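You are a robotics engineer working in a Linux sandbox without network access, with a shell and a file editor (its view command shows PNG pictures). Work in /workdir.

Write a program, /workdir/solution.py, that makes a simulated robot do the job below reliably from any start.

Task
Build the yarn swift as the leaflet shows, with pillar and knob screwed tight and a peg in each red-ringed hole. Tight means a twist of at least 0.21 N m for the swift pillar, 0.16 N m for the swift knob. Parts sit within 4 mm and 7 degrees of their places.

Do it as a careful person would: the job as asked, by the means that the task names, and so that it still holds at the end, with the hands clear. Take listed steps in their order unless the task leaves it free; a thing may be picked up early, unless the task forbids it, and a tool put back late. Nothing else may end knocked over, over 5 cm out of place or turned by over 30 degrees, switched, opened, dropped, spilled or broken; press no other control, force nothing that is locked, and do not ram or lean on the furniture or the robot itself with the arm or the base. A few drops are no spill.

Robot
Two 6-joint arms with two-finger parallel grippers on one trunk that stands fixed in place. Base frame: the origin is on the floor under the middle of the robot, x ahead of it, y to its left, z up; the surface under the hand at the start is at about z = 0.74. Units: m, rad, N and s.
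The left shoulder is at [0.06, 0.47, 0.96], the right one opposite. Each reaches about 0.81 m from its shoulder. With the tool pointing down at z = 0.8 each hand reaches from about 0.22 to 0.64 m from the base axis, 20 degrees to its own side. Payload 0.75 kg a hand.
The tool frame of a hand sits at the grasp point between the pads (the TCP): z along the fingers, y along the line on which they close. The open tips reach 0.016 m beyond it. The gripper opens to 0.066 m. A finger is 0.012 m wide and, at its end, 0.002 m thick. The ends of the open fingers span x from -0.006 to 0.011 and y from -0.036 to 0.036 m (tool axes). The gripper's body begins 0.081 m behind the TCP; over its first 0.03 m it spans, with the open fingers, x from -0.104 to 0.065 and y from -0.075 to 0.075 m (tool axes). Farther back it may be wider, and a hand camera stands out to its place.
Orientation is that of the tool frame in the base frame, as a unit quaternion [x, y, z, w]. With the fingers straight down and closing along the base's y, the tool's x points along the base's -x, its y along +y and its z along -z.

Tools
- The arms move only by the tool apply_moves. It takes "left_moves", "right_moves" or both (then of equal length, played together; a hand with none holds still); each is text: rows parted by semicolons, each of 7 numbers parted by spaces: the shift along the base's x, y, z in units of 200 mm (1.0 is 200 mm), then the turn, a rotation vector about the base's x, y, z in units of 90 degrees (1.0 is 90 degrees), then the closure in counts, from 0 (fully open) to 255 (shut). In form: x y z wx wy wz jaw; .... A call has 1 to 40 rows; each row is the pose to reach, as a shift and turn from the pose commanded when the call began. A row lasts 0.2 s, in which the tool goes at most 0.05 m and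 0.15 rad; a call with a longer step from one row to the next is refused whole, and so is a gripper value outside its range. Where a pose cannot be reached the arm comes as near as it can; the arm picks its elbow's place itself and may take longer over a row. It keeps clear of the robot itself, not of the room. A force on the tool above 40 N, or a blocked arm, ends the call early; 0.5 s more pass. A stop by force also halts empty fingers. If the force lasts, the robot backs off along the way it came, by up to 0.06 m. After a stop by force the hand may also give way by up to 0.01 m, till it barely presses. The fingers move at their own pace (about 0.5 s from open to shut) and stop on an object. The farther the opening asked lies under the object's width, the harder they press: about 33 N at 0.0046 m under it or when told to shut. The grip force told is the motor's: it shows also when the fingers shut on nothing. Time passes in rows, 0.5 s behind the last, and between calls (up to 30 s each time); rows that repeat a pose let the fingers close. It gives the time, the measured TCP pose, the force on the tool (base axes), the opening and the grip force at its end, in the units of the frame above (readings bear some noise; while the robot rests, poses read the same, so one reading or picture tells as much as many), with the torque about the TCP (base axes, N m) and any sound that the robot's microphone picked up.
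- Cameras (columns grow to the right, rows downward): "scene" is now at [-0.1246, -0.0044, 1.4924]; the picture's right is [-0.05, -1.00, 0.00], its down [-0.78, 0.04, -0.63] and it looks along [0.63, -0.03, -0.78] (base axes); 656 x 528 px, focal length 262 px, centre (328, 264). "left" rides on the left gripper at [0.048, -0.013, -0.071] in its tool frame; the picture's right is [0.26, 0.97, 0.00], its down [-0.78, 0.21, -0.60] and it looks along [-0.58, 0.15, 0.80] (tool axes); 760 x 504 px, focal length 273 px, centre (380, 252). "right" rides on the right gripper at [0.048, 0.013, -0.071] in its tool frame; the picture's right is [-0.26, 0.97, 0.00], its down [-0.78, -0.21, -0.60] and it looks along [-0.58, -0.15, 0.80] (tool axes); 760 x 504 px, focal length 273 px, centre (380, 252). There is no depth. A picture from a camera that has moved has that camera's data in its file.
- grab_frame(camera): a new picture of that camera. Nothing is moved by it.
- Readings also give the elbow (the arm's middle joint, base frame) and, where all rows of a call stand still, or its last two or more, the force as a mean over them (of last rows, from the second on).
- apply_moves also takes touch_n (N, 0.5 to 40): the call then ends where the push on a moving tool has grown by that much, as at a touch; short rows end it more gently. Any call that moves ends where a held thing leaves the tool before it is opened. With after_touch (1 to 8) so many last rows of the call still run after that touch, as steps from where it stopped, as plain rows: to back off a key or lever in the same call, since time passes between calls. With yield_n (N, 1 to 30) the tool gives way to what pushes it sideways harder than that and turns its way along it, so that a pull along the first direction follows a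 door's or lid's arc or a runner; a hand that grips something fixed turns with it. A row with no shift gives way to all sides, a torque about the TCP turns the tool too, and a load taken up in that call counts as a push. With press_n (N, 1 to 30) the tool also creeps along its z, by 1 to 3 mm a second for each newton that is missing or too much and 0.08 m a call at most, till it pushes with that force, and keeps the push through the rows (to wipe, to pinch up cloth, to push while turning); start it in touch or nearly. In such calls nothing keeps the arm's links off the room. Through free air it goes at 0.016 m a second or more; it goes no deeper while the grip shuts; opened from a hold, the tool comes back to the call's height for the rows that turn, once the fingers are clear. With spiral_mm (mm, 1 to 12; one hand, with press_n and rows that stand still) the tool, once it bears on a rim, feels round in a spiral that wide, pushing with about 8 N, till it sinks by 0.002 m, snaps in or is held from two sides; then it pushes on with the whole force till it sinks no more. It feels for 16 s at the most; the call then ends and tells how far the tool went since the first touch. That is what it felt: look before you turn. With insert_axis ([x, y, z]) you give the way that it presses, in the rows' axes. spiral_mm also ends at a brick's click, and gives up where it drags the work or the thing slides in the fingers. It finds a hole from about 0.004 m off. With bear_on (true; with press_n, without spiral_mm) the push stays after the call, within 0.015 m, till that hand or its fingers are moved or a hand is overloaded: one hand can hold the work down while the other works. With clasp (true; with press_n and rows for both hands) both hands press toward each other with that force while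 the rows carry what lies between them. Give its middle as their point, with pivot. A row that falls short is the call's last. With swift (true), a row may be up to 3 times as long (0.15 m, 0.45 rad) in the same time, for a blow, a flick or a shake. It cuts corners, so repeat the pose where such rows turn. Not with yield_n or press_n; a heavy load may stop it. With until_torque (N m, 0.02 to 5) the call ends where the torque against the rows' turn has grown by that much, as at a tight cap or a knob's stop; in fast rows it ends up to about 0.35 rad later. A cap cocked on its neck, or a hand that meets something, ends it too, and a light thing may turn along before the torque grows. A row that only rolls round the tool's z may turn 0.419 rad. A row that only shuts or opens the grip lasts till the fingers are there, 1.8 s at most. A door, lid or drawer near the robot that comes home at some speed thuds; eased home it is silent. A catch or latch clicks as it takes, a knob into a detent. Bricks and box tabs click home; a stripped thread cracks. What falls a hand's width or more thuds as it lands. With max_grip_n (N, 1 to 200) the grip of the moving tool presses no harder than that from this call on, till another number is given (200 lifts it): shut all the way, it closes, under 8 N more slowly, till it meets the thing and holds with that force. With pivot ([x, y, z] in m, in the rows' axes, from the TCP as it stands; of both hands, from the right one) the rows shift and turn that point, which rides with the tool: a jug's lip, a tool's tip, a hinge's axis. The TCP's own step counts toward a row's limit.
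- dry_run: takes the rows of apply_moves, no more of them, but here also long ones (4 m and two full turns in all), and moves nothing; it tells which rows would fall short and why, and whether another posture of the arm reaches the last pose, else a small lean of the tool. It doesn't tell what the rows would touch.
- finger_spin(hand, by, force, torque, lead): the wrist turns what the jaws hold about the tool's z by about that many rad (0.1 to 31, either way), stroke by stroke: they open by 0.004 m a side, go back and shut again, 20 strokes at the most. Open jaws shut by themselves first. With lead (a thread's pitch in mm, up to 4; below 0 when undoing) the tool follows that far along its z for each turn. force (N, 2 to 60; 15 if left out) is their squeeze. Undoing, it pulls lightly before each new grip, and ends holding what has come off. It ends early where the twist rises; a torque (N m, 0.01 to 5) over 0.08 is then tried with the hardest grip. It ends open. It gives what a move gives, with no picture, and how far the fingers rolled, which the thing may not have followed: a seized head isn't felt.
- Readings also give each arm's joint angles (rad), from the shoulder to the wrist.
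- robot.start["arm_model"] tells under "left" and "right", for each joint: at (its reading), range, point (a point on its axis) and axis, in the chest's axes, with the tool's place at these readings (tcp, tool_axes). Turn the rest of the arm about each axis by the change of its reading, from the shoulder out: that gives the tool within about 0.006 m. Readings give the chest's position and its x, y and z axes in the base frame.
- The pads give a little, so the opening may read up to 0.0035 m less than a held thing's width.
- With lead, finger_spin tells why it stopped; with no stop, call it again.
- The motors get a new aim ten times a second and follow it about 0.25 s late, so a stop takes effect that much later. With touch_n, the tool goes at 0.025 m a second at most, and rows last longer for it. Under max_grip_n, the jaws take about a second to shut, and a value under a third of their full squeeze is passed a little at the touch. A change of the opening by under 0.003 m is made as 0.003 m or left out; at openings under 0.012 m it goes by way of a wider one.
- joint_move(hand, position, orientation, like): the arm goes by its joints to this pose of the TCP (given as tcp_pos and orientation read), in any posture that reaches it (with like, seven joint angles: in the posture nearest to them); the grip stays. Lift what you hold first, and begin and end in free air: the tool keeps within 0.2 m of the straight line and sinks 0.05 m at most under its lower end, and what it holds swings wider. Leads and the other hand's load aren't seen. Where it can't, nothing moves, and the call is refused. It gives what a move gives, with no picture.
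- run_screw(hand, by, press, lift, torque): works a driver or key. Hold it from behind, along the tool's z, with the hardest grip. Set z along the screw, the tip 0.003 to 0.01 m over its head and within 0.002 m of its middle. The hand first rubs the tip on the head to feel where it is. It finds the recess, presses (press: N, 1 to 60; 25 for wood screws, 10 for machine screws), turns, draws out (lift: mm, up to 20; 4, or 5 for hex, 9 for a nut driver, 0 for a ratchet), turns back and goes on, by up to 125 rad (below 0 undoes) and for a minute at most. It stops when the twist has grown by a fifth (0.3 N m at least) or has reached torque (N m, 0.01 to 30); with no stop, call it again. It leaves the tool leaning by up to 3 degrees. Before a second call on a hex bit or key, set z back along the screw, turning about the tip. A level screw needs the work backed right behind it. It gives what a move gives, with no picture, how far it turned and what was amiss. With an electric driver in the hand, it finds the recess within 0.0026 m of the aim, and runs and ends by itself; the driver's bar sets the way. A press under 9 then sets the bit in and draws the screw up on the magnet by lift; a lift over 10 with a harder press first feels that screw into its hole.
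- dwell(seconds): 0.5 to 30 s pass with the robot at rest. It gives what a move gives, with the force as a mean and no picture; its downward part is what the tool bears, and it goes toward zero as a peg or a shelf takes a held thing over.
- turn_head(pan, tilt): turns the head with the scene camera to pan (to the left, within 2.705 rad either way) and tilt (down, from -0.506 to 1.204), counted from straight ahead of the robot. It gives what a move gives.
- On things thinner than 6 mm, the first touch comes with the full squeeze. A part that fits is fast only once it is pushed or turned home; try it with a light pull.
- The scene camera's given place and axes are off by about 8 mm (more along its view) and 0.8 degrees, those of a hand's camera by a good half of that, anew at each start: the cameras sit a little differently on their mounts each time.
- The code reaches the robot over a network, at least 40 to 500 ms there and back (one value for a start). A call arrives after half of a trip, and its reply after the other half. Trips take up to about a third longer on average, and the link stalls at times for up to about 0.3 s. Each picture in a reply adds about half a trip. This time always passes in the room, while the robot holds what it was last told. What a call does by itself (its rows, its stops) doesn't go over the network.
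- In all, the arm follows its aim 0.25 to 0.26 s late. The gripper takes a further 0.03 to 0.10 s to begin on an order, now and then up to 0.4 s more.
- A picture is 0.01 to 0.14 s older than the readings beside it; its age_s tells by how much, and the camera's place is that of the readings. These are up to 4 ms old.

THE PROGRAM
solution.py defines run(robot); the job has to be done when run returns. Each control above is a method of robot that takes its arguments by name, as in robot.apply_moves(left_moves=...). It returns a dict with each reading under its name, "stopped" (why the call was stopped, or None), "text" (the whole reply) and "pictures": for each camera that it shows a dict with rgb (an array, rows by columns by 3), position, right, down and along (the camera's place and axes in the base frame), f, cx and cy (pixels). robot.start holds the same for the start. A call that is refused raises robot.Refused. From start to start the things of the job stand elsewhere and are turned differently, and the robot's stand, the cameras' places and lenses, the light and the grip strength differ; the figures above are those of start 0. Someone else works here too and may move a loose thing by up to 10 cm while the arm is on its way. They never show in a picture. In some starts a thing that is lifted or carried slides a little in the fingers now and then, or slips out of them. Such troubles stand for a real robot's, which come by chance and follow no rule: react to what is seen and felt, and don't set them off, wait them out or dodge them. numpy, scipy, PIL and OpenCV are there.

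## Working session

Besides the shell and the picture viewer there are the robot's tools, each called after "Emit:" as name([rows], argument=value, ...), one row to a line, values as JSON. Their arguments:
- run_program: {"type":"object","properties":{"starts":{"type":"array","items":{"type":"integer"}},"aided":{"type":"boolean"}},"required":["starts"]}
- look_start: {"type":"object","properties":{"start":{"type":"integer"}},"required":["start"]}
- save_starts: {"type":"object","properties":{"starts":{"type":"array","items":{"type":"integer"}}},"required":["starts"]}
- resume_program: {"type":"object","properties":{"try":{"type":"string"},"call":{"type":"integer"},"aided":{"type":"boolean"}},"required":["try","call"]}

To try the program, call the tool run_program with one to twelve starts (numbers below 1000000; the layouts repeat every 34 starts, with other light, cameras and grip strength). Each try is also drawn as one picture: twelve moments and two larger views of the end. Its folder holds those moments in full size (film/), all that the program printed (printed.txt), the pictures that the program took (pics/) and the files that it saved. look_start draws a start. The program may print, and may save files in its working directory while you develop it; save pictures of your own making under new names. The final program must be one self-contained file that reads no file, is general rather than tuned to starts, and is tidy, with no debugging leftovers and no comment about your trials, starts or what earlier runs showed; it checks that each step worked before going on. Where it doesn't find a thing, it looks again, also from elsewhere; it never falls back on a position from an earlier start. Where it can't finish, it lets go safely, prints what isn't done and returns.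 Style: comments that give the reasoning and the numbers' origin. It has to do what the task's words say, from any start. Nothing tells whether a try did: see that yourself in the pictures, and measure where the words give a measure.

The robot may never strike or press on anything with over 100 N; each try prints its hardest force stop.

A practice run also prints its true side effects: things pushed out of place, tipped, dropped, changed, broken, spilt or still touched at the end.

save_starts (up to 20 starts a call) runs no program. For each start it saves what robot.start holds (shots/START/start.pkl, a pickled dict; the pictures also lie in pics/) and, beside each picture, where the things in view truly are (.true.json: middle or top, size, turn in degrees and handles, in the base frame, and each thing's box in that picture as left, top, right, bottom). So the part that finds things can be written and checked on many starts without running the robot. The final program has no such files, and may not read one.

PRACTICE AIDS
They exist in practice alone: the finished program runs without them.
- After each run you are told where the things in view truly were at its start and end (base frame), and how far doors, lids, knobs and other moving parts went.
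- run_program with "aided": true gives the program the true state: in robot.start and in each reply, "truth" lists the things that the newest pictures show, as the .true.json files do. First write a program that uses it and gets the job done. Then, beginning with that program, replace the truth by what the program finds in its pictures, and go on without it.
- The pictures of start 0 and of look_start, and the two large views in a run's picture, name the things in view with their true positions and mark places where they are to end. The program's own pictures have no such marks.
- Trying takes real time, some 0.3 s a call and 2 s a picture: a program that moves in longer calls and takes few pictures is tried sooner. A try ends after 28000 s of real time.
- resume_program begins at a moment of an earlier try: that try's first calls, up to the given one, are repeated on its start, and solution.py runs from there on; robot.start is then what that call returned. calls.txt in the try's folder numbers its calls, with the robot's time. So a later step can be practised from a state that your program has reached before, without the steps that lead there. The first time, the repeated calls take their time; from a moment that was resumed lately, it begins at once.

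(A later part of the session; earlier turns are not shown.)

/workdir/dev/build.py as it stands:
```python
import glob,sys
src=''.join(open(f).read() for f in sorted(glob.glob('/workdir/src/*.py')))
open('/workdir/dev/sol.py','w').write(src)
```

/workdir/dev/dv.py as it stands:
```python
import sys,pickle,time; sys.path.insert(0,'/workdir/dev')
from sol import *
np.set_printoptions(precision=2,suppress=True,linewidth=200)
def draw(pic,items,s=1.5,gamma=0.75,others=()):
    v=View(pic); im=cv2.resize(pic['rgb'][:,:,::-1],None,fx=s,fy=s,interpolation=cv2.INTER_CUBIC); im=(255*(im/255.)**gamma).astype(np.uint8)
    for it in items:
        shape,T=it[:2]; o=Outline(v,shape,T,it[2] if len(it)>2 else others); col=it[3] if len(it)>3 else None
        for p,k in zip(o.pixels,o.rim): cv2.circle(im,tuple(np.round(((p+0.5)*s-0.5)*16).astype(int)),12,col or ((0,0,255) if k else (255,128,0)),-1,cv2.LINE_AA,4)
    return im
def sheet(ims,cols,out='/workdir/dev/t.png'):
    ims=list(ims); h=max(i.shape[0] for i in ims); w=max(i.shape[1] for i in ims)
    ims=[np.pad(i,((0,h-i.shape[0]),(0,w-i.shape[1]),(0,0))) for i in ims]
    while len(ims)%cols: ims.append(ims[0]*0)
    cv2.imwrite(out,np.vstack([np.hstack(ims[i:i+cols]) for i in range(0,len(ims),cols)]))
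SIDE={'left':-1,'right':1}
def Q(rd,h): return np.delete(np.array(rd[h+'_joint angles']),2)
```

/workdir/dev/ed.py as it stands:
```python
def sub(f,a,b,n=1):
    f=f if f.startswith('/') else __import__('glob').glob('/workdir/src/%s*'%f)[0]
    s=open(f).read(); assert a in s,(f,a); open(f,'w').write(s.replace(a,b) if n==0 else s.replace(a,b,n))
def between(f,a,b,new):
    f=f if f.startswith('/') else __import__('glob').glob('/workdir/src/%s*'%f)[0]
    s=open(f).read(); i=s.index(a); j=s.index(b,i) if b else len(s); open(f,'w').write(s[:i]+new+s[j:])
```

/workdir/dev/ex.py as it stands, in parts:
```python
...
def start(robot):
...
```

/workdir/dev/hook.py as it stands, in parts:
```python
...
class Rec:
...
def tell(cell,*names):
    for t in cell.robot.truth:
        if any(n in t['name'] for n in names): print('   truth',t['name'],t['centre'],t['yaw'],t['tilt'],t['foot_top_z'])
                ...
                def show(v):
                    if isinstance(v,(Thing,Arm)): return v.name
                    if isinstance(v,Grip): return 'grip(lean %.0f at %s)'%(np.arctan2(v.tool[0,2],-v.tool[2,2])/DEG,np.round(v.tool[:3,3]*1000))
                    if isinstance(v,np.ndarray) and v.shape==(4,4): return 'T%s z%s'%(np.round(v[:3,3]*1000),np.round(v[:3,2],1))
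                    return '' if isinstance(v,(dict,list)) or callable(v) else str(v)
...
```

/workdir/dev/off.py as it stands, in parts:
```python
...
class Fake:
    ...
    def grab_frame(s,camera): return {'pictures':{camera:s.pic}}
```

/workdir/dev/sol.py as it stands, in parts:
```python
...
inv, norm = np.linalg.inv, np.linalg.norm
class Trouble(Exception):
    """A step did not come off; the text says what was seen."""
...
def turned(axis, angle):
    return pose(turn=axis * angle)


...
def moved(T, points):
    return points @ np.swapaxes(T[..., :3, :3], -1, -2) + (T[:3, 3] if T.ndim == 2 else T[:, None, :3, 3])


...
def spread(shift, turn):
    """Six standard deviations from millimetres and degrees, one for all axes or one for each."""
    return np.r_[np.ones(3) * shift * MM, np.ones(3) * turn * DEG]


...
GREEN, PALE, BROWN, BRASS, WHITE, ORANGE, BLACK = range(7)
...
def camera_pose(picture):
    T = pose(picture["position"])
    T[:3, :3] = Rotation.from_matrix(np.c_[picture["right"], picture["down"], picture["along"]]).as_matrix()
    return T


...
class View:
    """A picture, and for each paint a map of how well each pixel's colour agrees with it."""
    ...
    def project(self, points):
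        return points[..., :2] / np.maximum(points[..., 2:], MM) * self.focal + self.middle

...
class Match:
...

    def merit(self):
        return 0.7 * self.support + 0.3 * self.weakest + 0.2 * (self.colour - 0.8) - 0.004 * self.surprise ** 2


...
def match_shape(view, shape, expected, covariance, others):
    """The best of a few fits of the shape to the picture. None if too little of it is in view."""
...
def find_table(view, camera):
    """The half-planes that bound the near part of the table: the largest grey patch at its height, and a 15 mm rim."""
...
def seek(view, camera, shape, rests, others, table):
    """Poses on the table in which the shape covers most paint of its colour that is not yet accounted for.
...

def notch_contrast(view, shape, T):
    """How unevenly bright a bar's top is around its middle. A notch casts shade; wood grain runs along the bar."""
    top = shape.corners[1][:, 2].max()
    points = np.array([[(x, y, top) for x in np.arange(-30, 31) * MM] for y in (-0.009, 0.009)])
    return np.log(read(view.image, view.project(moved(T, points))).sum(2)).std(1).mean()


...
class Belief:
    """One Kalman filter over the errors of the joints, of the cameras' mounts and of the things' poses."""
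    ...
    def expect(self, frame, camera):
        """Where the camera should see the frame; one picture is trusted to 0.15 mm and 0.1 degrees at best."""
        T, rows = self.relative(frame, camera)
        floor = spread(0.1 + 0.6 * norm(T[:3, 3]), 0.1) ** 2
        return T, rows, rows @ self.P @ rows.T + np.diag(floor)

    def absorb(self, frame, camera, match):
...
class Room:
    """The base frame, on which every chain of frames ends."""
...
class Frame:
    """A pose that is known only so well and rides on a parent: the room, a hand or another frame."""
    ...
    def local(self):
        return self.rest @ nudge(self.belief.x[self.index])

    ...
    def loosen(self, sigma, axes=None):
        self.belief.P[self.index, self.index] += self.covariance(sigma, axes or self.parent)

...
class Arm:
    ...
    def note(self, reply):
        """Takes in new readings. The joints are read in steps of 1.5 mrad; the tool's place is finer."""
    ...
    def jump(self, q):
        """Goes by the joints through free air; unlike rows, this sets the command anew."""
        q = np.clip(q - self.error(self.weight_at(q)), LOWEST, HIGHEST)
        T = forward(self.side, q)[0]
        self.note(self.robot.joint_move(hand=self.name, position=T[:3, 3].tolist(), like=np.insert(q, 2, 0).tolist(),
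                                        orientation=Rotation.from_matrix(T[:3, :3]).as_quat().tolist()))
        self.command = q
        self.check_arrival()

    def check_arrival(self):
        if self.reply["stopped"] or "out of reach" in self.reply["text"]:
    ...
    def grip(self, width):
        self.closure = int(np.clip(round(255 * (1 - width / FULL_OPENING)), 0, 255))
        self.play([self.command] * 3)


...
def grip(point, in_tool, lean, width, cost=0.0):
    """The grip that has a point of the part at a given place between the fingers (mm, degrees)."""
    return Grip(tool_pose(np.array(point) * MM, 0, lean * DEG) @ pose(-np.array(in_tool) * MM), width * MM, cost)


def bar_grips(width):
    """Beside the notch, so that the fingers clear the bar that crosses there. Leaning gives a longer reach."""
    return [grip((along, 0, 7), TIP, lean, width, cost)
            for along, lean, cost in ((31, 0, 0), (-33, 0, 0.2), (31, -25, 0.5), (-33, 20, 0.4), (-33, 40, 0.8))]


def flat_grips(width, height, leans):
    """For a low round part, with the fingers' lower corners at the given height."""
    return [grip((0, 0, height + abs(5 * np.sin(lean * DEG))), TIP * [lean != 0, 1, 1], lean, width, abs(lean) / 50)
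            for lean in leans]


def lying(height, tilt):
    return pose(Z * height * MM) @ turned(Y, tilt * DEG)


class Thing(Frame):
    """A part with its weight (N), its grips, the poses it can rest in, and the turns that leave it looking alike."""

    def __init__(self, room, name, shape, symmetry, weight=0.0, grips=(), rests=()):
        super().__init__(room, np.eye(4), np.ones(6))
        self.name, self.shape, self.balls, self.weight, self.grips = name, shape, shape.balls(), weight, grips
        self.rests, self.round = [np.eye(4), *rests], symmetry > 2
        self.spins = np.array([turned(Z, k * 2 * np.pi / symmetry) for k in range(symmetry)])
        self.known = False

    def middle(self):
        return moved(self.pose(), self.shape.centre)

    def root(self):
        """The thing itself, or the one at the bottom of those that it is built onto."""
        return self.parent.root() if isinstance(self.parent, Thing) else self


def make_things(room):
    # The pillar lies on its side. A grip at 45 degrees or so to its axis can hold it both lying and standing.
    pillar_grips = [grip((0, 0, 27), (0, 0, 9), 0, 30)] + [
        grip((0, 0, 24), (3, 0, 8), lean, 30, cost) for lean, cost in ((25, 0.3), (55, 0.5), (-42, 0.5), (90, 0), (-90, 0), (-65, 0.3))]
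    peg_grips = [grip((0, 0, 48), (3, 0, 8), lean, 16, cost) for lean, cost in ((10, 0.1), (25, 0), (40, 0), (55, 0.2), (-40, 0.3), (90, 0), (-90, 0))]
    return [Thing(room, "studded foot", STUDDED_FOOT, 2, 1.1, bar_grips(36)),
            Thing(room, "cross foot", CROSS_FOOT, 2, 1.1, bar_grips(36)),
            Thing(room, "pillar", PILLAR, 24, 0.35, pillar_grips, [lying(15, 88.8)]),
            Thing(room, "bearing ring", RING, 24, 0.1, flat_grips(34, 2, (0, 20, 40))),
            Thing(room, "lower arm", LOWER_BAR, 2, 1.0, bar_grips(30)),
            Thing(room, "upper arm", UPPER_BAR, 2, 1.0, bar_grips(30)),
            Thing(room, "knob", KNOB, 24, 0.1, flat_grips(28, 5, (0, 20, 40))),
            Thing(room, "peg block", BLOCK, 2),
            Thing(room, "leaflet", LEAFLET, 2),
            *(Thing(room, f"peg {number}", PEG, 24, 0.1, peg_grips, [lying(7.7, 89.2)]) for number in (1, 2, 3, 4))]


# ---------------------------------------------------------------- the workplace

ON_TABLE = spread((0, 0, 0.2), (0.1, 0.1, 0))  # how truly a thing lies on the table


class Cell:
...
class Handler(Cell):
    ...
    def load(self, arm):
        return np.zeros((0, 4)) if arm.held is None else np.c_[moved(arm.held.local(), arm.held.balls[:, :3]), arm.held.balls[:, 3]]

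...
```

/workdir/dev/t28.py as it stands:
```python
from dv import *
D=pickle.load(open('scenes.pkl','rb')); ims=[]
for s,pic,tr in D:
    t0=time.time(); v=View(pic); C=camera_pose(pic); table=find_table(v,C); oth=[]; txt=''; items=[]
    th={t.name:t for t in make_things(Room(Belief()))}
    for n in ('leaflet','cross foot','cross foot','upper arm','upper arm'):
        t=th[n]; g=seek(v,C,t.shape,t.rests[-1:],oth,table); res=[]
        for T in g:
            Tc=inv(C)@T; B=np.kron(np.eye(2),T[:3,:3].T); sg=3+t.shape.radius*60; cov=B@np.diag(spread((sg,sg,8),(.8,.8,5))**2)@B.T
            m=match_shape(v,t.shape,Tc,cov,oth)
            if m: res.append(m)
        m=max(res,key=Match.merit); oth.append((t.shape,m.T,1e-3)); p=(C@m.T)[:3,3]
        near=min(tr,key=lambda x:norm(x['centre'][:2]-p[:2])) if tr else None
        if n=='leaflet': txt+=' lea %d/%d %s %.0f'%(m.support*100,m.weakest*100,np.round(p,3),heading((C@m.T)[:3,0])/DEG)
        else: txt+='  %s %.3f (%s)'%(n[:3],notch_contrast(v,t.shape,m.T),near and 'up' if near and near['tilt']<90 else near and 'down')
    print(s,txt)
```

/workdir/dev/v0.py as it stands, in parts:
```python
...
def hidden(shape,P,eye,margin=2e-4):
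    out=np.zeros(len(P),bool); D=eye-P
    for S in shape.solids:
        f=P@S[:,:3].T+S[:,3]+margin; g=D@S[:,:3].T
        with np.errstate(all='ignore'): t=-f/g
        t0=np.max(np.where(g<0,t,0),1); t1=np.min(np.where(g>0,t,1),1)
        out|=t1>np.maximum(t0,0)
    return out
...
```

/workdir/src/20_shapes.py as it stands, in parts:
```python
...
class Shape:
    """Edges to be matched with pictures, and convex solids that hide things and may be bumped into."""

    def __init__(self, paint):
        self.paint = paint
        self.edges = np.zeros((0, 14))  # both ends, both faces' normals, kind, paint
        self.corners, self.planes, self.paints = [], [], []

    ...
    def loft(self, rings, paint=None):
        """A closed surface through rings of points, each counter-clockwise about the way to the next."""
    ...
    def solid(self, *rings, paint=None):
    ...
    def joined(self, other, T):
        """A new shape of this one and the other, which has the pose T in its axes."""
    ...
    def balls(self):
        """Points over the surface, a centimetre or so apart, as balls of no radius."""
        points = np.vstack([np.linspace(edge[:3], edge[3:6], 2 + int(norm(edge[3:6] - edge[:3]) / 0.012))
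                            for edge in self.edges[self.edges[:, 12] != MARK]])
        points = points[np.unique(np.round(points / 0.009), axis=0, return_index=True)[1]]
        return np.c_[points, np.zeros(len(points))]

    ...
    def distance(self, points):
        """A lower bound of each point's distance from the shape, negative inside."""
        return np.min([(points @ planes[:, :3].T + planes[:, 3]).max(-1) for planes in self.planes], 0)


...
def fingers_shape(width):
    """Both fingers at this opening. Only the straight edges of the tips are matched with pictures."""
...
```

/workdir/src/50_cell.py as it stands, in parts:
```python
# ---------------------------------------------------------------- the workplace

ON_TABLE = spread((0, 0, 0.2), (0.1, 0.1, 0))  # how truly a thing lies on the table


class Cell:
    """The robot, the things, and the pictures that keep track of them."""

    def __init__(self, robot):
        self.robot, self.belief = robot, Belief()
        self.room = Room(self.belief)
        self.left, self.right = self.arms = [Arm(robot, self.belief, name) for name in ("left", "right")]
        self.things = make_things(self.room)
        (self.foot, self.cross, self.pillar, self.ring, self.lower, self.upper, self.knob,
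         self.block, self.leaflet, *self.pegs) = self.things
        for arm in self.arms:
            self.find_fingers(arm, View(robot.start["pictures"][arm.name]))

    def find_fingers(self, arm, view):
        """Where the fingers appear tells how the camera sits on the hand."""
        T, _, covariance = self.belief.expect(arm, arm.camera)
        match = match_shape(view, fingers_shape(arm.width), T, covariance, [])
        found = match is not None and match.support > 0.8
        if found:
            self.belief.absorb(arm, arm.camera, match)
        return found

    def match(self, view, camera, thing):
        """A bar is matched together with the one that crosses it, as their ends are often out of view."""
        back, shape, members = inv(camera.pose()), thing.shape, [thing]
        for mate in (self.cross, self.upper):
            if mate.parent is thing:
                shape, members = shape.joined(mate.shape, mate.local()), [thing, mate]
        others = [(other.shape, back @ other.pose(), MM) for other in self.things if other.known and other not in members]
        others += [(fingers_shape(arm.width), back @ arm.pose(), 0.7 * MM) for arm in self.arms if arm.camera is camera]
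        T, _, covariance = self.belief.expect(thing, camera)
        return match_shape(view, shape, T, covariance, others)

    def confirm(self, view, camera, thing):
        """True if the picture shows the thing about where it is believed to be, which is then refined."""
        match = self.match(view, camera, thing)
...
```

View /workdir/dev/t.png

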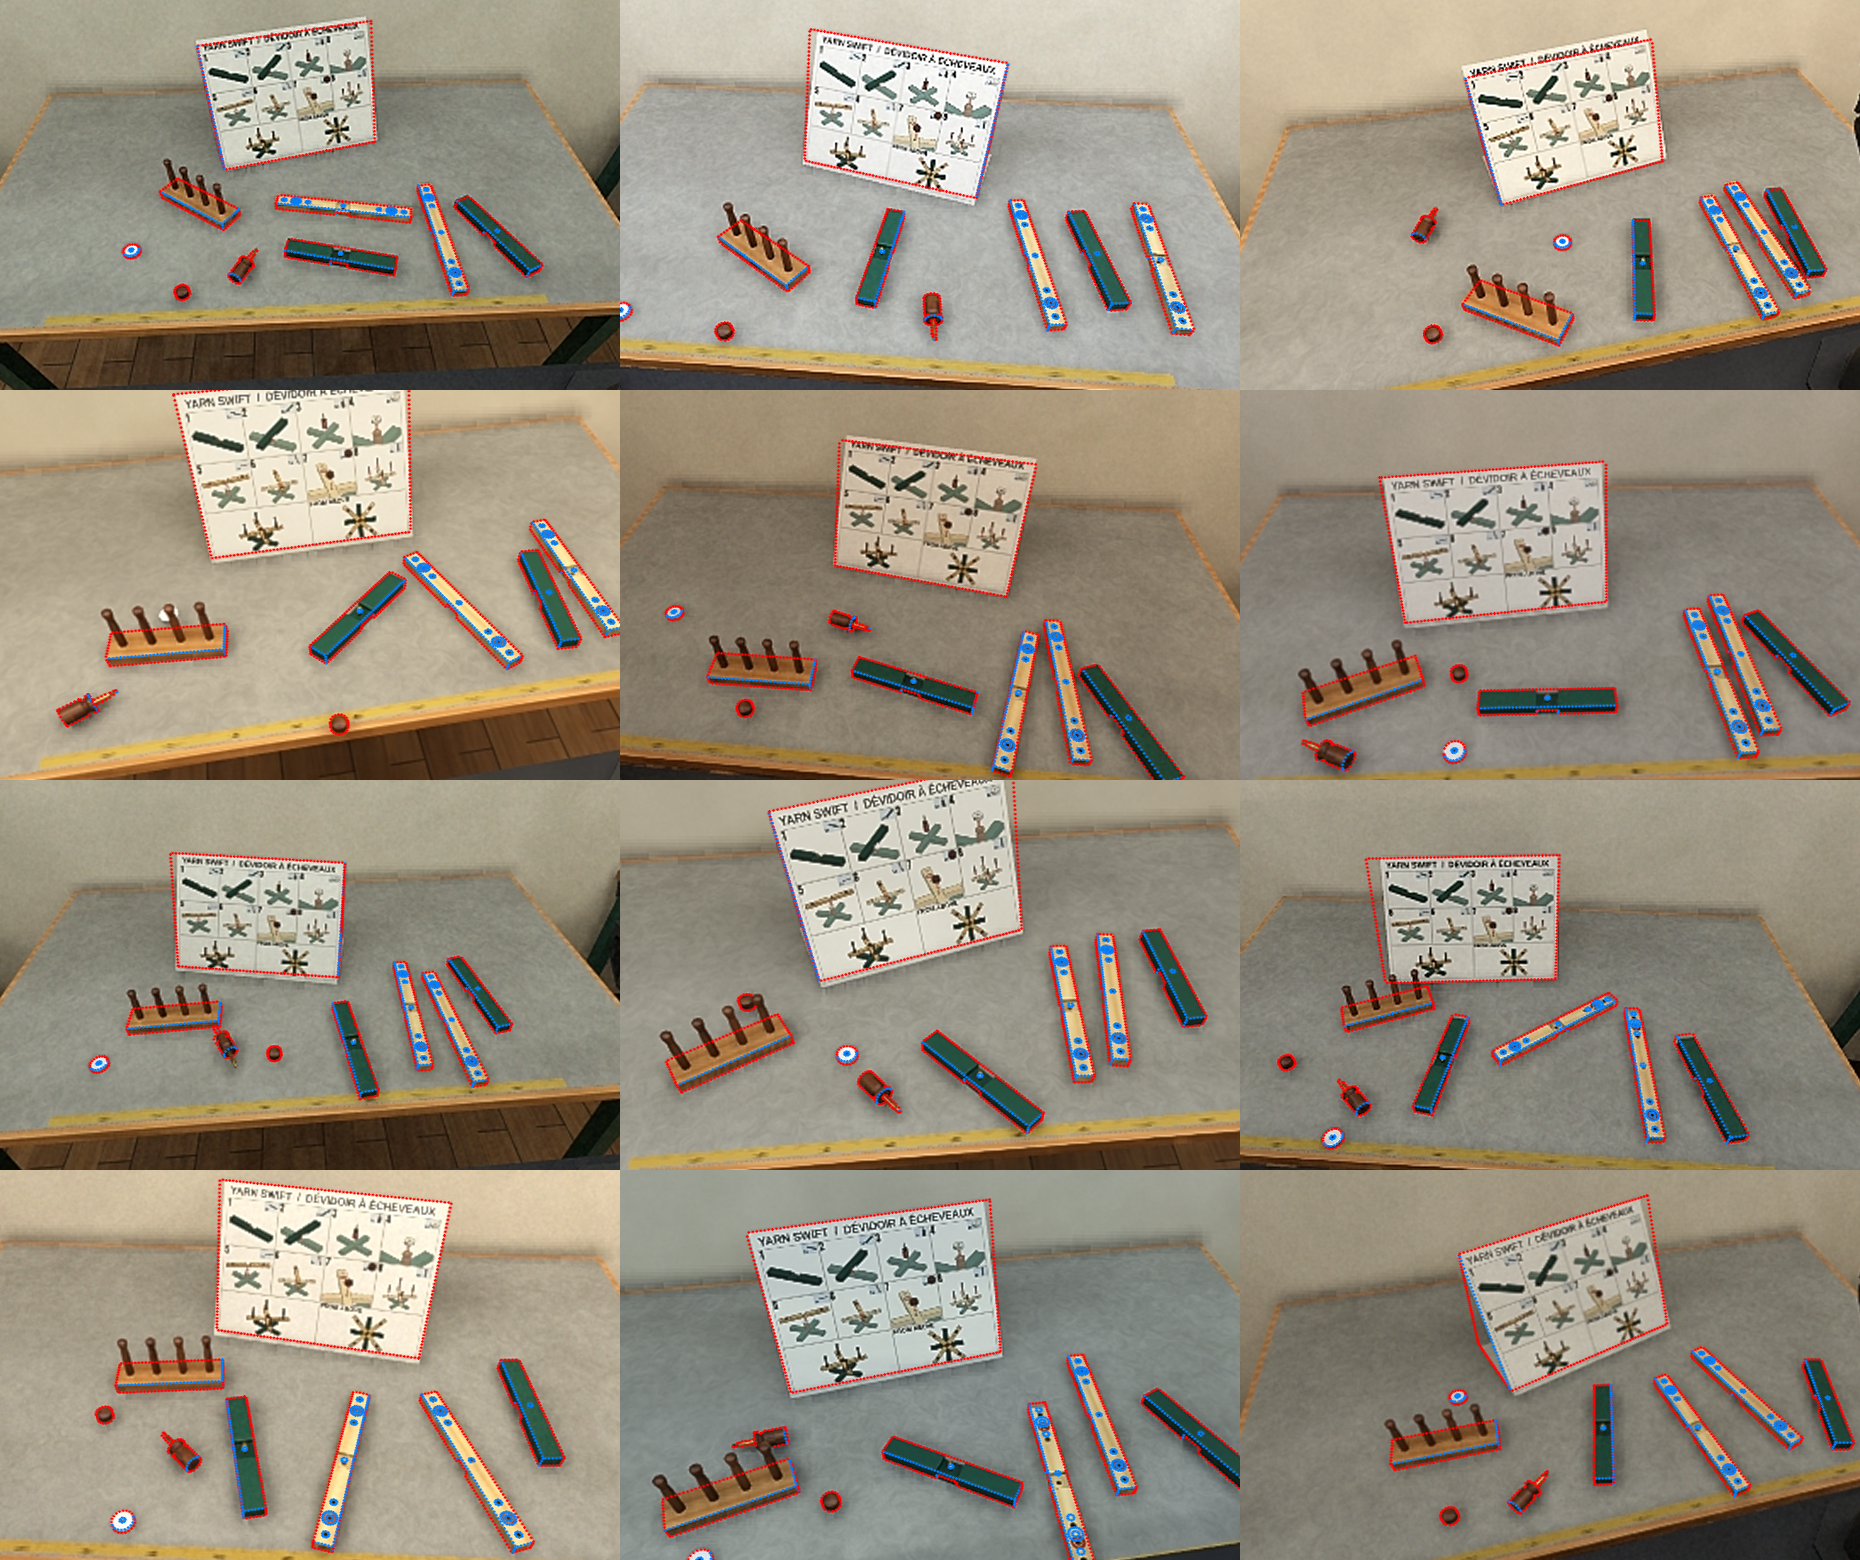

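```bash
cd /workdir/dev; export OMP_NUM_THREADS=1; ls ../shots | tr '\n' ' '; cat > t29.py <<'E'
from dv import *
D=pickle.load(open('scenes.pkl','rb')); ims=[]
for s,pic,tr in D:
    for t in tr or []:
        if t['name']=='leaflet': print(s,{k:v for k,v in t.items() if k in('centre','size','yaw','tilt','foot_top_z')})
for s in (11,5,10):
    pic=D[s][1]; v=View(pic); C=camera_pose(pic); c=v.project(moved(inv(C),np.array([.76,-.02,.86]))).astype(int)
    ims.append(cv2.resize(pic['rgb'][max(0,c[1]-90):c[1]+90,c[0]-80:c[0]+120,::-1],None,fx=3,fy=3,interpolation=cv2.INTER_CUBIC))
sheet(ims,3)
E
python3 t29.py
```

```text
0 1 10 11 12 13 14 15 16 17 18 19 2 20 21 22 23 24 25 26 27 28 29 3 30 31 32 33 4 5 6 7 8 9 
```

View /workdir/dev/t.png

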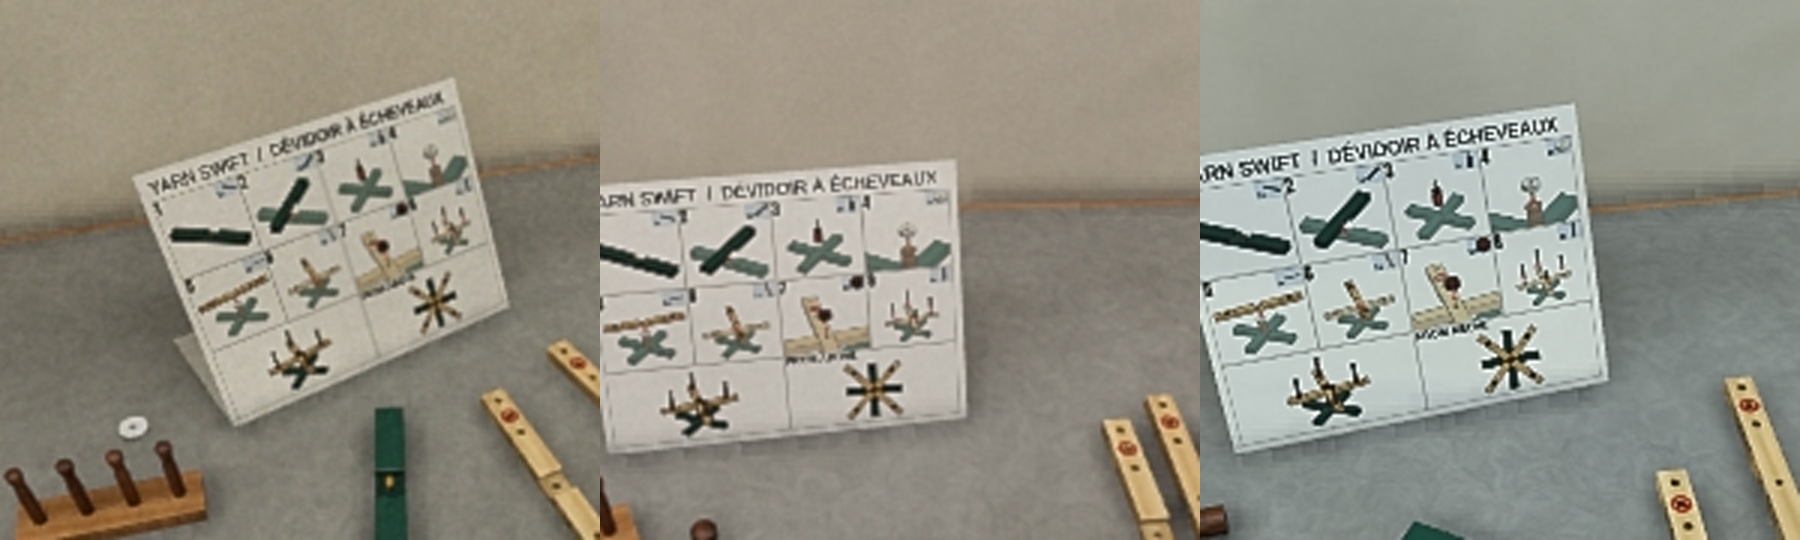

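```bash
cd /workdir; export OMP_NUM_THREADS=1; cat > /tmp/e.py <<'E'
import sys; sys.path.insert(0,'/workdir/dev')
from ed import *
between('20','TENT = ',None,'''# The leaflet is an A3 card that leans back by 20 degrees. Its printed frame can pass for its edge, hence the margin.
CARD = np.array([[(x, 0, 0), (x, 1, 0), (x, 103, 279), (x, 102, 279)] for x in (-210, 210)])
LEAFLET = Shape(WHITE, margin=0.015).loft(CARD).solid(*CARD)
''')
sub('20','''    def __init__(self, paint):
        self.paint = paint
''','''    def __init__(self, paint, margin=0.0):
        self.paint, self.margin = paint, margin
''')
sub('20','for planes in self.planes], 0)\n','for planes in self.planes], 0) - self.margin\n')
E
python3 /tmp/e.py; python3 dev/build.py; cd dev; python3 t28.py | cut -c1-50; python3 t27.py >/dev/null;  python3 - <<'E'
import json,glob
for s in (0,2,3,4,5,6,8,9,10):
    for f in glob.glob('/workdir/shots/%d/pics/*scene*.true.json'%s):
        d=json.load(open(f)); d=d if isinstance(d,list) else d.get('things',d)
        for t in d:
            if 'leaf' in t['name']: print(s,{k:v for k,v in t.items() if k in('centre','size','yaw','tilt')})
E
```

```text
0  lea 87/79 [ 0.85 -0.03  0.77] -75  cro 0.218 (u
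1  lea 84/77 [0.71 0.07 0.76] -107  cro 0.022 (Non
2  lea 85/81 [ 0.75 -0.15  0.73] -80  cro 0.258 (u
3  lea 84/75 [ 0.81 -0.07  0.73] -89  cro 0.007 (d
4  lea 82/64 [ 0.7  -0.    0.76] -102  cro 0.025 (
5  lea 81/70 [0.61 0.05 0.75] -85  cro 0.143 (up) 
6  lea 89/86 [0.75 0.09 0.71] -102  cro 0.199 (up)
7  lea 79/74 [ 0.71 -0.04  0.76] -71  cro 0.005 (N
8  lea 70/61 [0.7  0.16 0.73] -89  cro 0.026 (down
9  lea 77/66 [ 0.72 -0.04  0.76] -104  cro 0.215 (
10  lea 78/73 [0.66 0.01 0.75] -81  cro 0.017 (dow
11  lea 77/60 [ 0.67 -0.17  0.76] -71  cro 0.023 (
5 {'centre': [0.692, 0.068, 0.873], 'size': [0.42, 0.193, 0.265], 'yaw': -84.0, 'tilt': 0}
10 {'centre': [0.751, 0.014, 0.873], 'size': [0.42, 0.193, 0.265], 'yaw': -83.0, 'tilt': 0}
```

```bash
cd /workdir/dev; export OMP_NUM_THREADS=1; cat > t29.py <<'E'
from dv import *
D=pickle.load(open('scenes.pkl','rb'))
for b,h in ((102,279),(96,265),(115,265),(134,265),(80,265)):
    CARD = np.array([[(x, 0, 0), (x, 1, 0), (x, b+1, h), (x, b, h)] for x in (-210, 210)]); S=Shape(WHITE).loft(CARD).solid(*CARD); out=[]
    for s,pic,tr in D:
        v=View(pic); C=camera_pose(pic); table=find_table(v,C); res=[]
        for T in seek(v,C,S,[np.eye(4)],[],table):
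            B=np.kron(np.eye(2),T[:3,:3].T); cov=B@np.diag(spread((20,20,8),(.8,.8,5))**2)@B.T
            res.append(match_shape(v,S,inv(C)@T,cov,[]))
        m=max(filter(None,res),key=Match.merit); T=C@m.T; out.append((m.support*100,m.weakest*100,m.surprise,(T[2,3]-.74)*1000,T[0,3]*1000))
    out=np.array(out); print(b,h,out.mean(0),out.min(0)[:2],out.std(0)[3],out[[5,10],4],'true 596 655')
E
python3 t29.py
```

```text
102 279 [ 81.08  72.25   3.04   7.05 719.37] [71.06 60.8 ] 13.797203306824699 [610.38 661.81] true 596 655
96 265 [ 77.82  75.06   2.59   1.83 722.85] [72.61 65.5 ] 7.753474324393743 [600.12 656.66] true 596 655
115 265 [ 85.03  82.17   2.71  -7.18 732.88] [80.48 75.14] 9.725460524942758 [603.99 666.36] true 596 655
134 265 [ 95.5   91.66   3.21  13.36 709.48] [87.17 77.05] 11.417345405207879 [592.03 648.88] true 596 655
80 265 [ 75.41  69.85   2.59   4.12 737.05] [66.45 60.64] 7.909781479314121 [596.35 653.57] true 596 655
```

```bash
cd /workdir/dev; export OMP_NUM_THREADS=1; sed -i 's/for b,h in .*/for b,h in ((134,265),(140,265),(148,265),(156,265),(148,258),(140,272)):/' t29.py; python3 t29.py
```

```text
134 265 [ 95.5   91.66   3.21  13.36 709.48] [87.17 77.05] 11.417345405207879 [592.03 648.88] true 596 655
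140 265 [ 99.32  97.87   2.48   8.91 712.68] [97.18 95.46] 11.136415348414168 [593.14 649.08] true 596 655
148 265 [ 99.47  97.91   2.13   2.37 718.09] [98.03 95.47] 10.840927235490783 [597.05 653.89] true 596 655
156 265 [ 89.87  77.38   3.01  -3.04 721.51] [77.91 51.72] 10.911588089261269 [596.36 663.75] true 596 655
148 258 [ 99.25  97.5    2.93  14.13 707.79] [95.32 90.27] 11.211882074931903 [589.45 644.91] true 596 655
140 272 [ 95.57  90.3    2.32  -3.4  723.88] [86.55 73.74] 10.736517861279427 [601.73 659.36] true 596 655
```

```bash
cd /workdir; export OMP_NUM_THREADS=1; cp -r src src_bak1; cat > /tmp/e.py <<'E'
import sys; sys.path.insert(0,'/workdir/dev')
from ed import *
between('20','# The leaflet is an A3',None,'''# The leaflet is an A3 card that leans back. Only the head keeps track of it, so the hands stay a little farther off.
CARD = np.array([[(x, 0, 0), (x, 1, 0), (x, 147, 265), (x, 146, 265)] for x in (-210, 210)])
LEAFLET = Shape(WHITE, margin=0.01).loft(CARD).solid(*CARD)
''')
sub('30','''    def merit(self):''','''    def convincing(self):
        """True matches have about 0.75 to 1 for support, false ones under 0.55."""
        return self.support > 0.62 and self.weakest > 0.5 and self.surprise < 5

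    def merit(self):''')
sub('30','''def notch_contrast(view, shape, T):
    """How unevenly bright a bar's top is around its middle. A notch casts shade; wood grain runs along the bar."""''',
'''def shows_notch(view, shape, T):
    """Whether a bar lies notch up. Along its top the brightness then varies by 12 % or more, else by under 3 %."""''')
sub('30','.sum(2)).std(1).mean()','.sum(2)).std(1).mean() > 0.07')
sub('40','''        self.note(self.robot.joint_move(hand=self.name, position=T[:3, 3].tolist(), like=np.insert(q, 2, 0).tolist(),
                                        orientation=Rotation.from_matrix(T[:3, :3]).as_quat().tolist()))
''','''        try:
            self.note(self.robot.joint_move(hand=self.name, position=T[:3, 3].tolist(), like=np.insert(q, 2, 0).tolist(),
                                            orientation=Rotation.from_matrix(T[:3, :3]).as_quat().tolist()))
        except self.robot.Refused as refusal:
            raise Trouble(f"a move of the {self.name} arm was refused: {refusal}")
''')
between('45','class Thing(Frame):',None,'''class Thing(Frame):
    """A part with its weight (N), its grips, the poses it can rest in, and the turns that leave it looking alike."""

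    def __init__(self, room, name, shape, symmetry, weight=0.0, grips=(), rests=(np.eye(4),)):
        super().__init__(room, np.eye(4), np.ones(6))
        self.name, self.shape, self.balls, self.weight, self.grips = name, shape, shape.balls(), weight, grips
        self.rests, self.round = rests, symmetry > 2
        self.spins = np.array([turned(Z, k * 2 * np.pi / symmetry) for k in range(symmetry)])
        self.found = False  # it has been seen, and has not been missed since
        self.sure = False  # a hand's camera has seen it there, and nothing has spoken against that since

    def middle(self):
        return moved(self.pose(), self.shape.centre)

    def root(self):
        """The thing itself, or the one at the bottom of those that it is built onto."""
        return self.parent.root() if isinstance(self.parent, Thing) else self

    def known(self):
        return self.root().found


@dataclass(eq=False)
class Seat:
    """A part's pose in the axes of the base that takes it, and how far above that the two begin to engage."""

    base: Thing
    place: np.ndarray
    entry: float

    def pose(self):
        return self.base.pose() @ self.place

    def height(self, thing):
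        """How far above its place the thing sits; infinite if it is not on this seat at all."""
        apart = thing.local()[:3, 3] - self.place[:3, 3]
        return apart[2] if thing.parent is self.base and norm(apart[:2]) < 0.01 else np.inf


def seat(base, along, height, turn, entry):
    return Seat(base, pose(np.array([along, 0, height]) * MM, Z * turn * DEG), entry * MM)


def make_things(room):
    # The pillar lies on its side. A grip at 45 degrees or so to its axis can hold it both lying and standing.
    pillar_grips = [grip((0, 0, 27), (0, 0, 9), 0, 30)] + [
        grip((0, 0, 24), (3, 0, 8), lean, 30, cost)
        for lean, cost in ((25, 0.3), (55, 0.5), (-42, 0.5), (90, 0), (-90, 0), (-65, 0.3))]
    peg_grips = [grip((0, 0, 48), (3, 0, 8), lean, 16, cost)
                 for lean, cost in ((10, 0.1), (25, 0), (40, 0), (55, 0.2), (-40, 0.3), (90, 0), (-90, 0))]
    # Large things come first, so that they are accounted for when small ones of a like colour are sought.
    return [Thing(room, "leaflet", LEAFLET, 1),
            Thing(room, "studded foot", STUDDED_FOOT, 2, 1.1, bar_grips(36)),
            Thing(room, "cross foot", CROSS_FOOT, 2, 1.1, bar_grips(36)),
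            Thing(room, "lower arm", LOWER_BAR, 2, 1.0, bar_grips(30)),
            Thing(room, "upper arm", UPPER_BAR, 2, 1.0, bar_grips(30)),
            Thing(room, "peg block", BLOCK, 2),
            Thing(room, "pillar", PILLAR, 24, 0.35, pillar_grips, [lying(15, 88.8), np.eye(4)]),
            Thing(room, "knob", KNOB, 24, 0.1, flat_grips(28, 5, (0, 20, 40))),
            Thing(room, "bearing ring", RING, 24, 0.1, flat_grips(34, 2, (0, 20, 40))),
            *(Thing(room, f"peg {number}", PEG, 24, 0.1, peg_grips, [lying(7.7, 89.2)]) for number in (1, 2, 3, 4))]


''')
open('/workdir/src/50_cell.py','w').write('''# ---------------------------------------------------------------- the workplace

ON_TABLE = spread((0, 0, 0.2), (0.1, 0.1, 0))  # how truly a thing lies on the table
PLAY = spread((0.3, 0.3, 0.2), (0.5, 0.5, 0.7))  # how truly a fitted part sits


class Cell:
    """The robot, the things, and the pictures that keep track of them."""

    def __init__(self, robot):
        self.robot, self.belief, self.random = robot, Belief(), np.random.default_rng(0)
        self.room, self.table = Room(self.belief), None
        self.head = Frame(self.room, np.eye(4), spread((8, 8, 14), 0.8))  # the task's figures for its mount
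        self.guess = Frame(self.room, np.eye(4), np.ones(6))  # stands in for a thing while a place is tried for it
        self.left, self.right = self.arms = [Arm(robot, self.belief, name) for name in ("left", "right")]
        self.things = make_things(self.room)
        (self.leaflet, self.foot, self.cross, self.lower, self.upper, self.block, self.pillar, self.knob,
         self.ring, *self.pegs) = self.things
        self.twins = {self.foot: self.cross, self.cross: self.foot, self.lower: self.upper, self.upper: self.lower}
        self.sockets = [seat(self.block, along, 4, 0, 16) for along in (-75, -25, 25, 75)]
        for peg, socket in zip(self.pegs, self.sockets):
            peg.put(self.block, socket.place, spread((0.7, 0.7, 0.5), (1.2, 1.2, 0.1)))
            peg.sure = True
        for arm in self.arms:
            self.find_fingers(arm, View(robot.start["pictures"][arm.name]))

    def find_fingers(self, arm, view):
        """Where the fingers appear tells how the camera sits on the hand."""
        T, _, covariance = self.belief.expect(arm, arm.camera)
        match = match_shape(view, fingers_shape(arm.width), T, covariance, [])
        if match is not None and match.support > 0.8:
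            self.belief.absorb(arm, arm.camera, match)

    def view(self, camera):
        name = "scene" if camera is self.head else camera.parent.name
        picture = self.robot.grab_frame(camera=name)["pictures"][name]
        if camera is self.head:
            camera.rest = camera_pose(picture)
        return View(picture)

    def riders(self, thing):
        return [other for other in self.things if other is not thing and other.root() is thing]

    def obstacles(self, *left_out):
        return [(thing.shape, thing.pose()) for thing in self.things if thing.known() and thing not in left_out]

    def in_sight(self, camera, *left_out):
        """All that may hide something: shapes, their poses in the camera's axes, and margins."""
        back = inv(camera.pose())
        return ([(shape, back @ T, MM) for shape, T in self.obstacles(*left_out)]
                + [(fingers_shape(arm.width), back @ arm.pose(), 0.7 * MM) for arm in self.arms if arm.camera is camera])

    def match(self, view, camera, thing, frame):
        """A bar is matched together with the one that crosses it, as their ends are often out of view."""
        shape, members = thing.shape, [thing] + self.riders(thing) * (frame is not thing)
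        for mate in (self.cross, self.upper):
            if mate.parent is thing:
                shape, members = shape.joined(mate.shape, mate.local()), members + [mate]
        T, _, covariance = self.belief.expect(frame, camera)
        match = match_shape(view, shape, T, covariance, self.in_sight(camera, *members))
        if match is not None:
            # In the hand's shade the ring is no whiter than the table. The head's pixels span 4 mm or so.
            match.support *= match.colour > 0.5 or (thing is self.ring and frame is thing)
            match.information *= 0.1 if camera is self.head else 1
        return match

    def confirm(self, view, camera, thing):
        """Whether the picture shows the thing about where it is believed to be, which is then refined.

        None if that place is hidden."""
        match = self.match(view, camera, thing, thing)
        if match and match.convincing():
            self.belief.absorb(thing, camera, match)
        return match and match.convincing()

    def confirm_moved(self, view, camera, thing):
        """The same for a thing that may have slid in the fingers, or been nudged along with what it rides on."""
        before = self.belief.P.copy()
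        if thing.parent in self.arms:
            thing.loosen(spread((6, 0.5, 6), (4, 12, 4)))
        else:
            thing.root().loosen(spread((5, 5, 0), (0, 0, 5)))
        good = self.confirm(view, camera, thing)
        if not good:
            self.belief.P = before
        return good

    def locate(self, view, camera, thing):
        """Finds a thing in a picture: where it is believed to be, or else anywhere on the table."""
        slack = 3 + 60 * thing.shape.radius  # how far off, in millimetres, seek may be
        sigma, riders = ON_TABLE + spread((slack, slack, 0), (0, 0, 5)), self.riders(thing)
        match = thing.known() and self.match(view, camera, thing, thing)
        options = [(match.merit() + 0.1, match, None)] if match and match.convincing() else []
        if not options or match.merit() < 0.8:
            for T in seek(view, camera.pose(), thing.shape, thing.rests, self.in_sight(camera, thing, *riders), self.table):
                # What has parts on it must keep its sense, which its outline alone does not tell.
                if not (thing.known() and riders and T[:3, 0] @ thing.pose()[:3, 0] < 0.75):
                    self.guess.put(self.room, T, sigma)
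                    match = self.match(view, camera, thing, self.guess)
                    options += [(match.merit(), match, T)] if match and match.convincing() else []
        if not options:
            return False
        _, match, T = max(options, key=lambda option: option[0])
        seen, twin = thing, self.twins.get(thing)
        if T is not None:
            if twin and not twin.known() and shows_notch(view, thing.shape, match.T) != (thing in (self.foot, self.lower)):
                seen = twin
            seen.put(self.room, T, sigma)
            seen.found = True
        self.belief.absorb(seen, camera, match)
        return seen is thing or self.locate(view, camera, thing)

    def refine(self, view, camera, *left_out):
        """Refines all things near a hand's camera, those that fill most of the picture first. Gives those seen."""
        distance = {thing: norm(thing.middle() - camera.pose()[:3, 3]) for thing in self.things
                    if thing.known() and thing not in (self.leaflet, *left_out)}
        return [thing for thing in sorted(distance, key=lambda thing: distance[thing] / thing.shape.radius)
                if distance[thing] < 0.4 and self.confirm(view, camera, thing)]

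    def look(self, arm, *wanted):
        """Takes a picture with the hand's camera. Gives those of the wanted things that it does not show."""
        view = self.view(arm.camera)
        seen = self.refine(view, arm.camera)
        return [thing for thing in wanted if thing not in seen and not self.confirm_moved(view, arm.camera, thing)]

    def require(self, arm, *wanted):
        missing = self.look(arm, *wanted)
        for thing in missing:
            thing.sure = False
        if missing:
            raise Trouble(f"the {arm.name} camera does not show the {missing[0].name} where it should be")


''')
E
python3 /tmp/e.py
```

```text
(no output)
```

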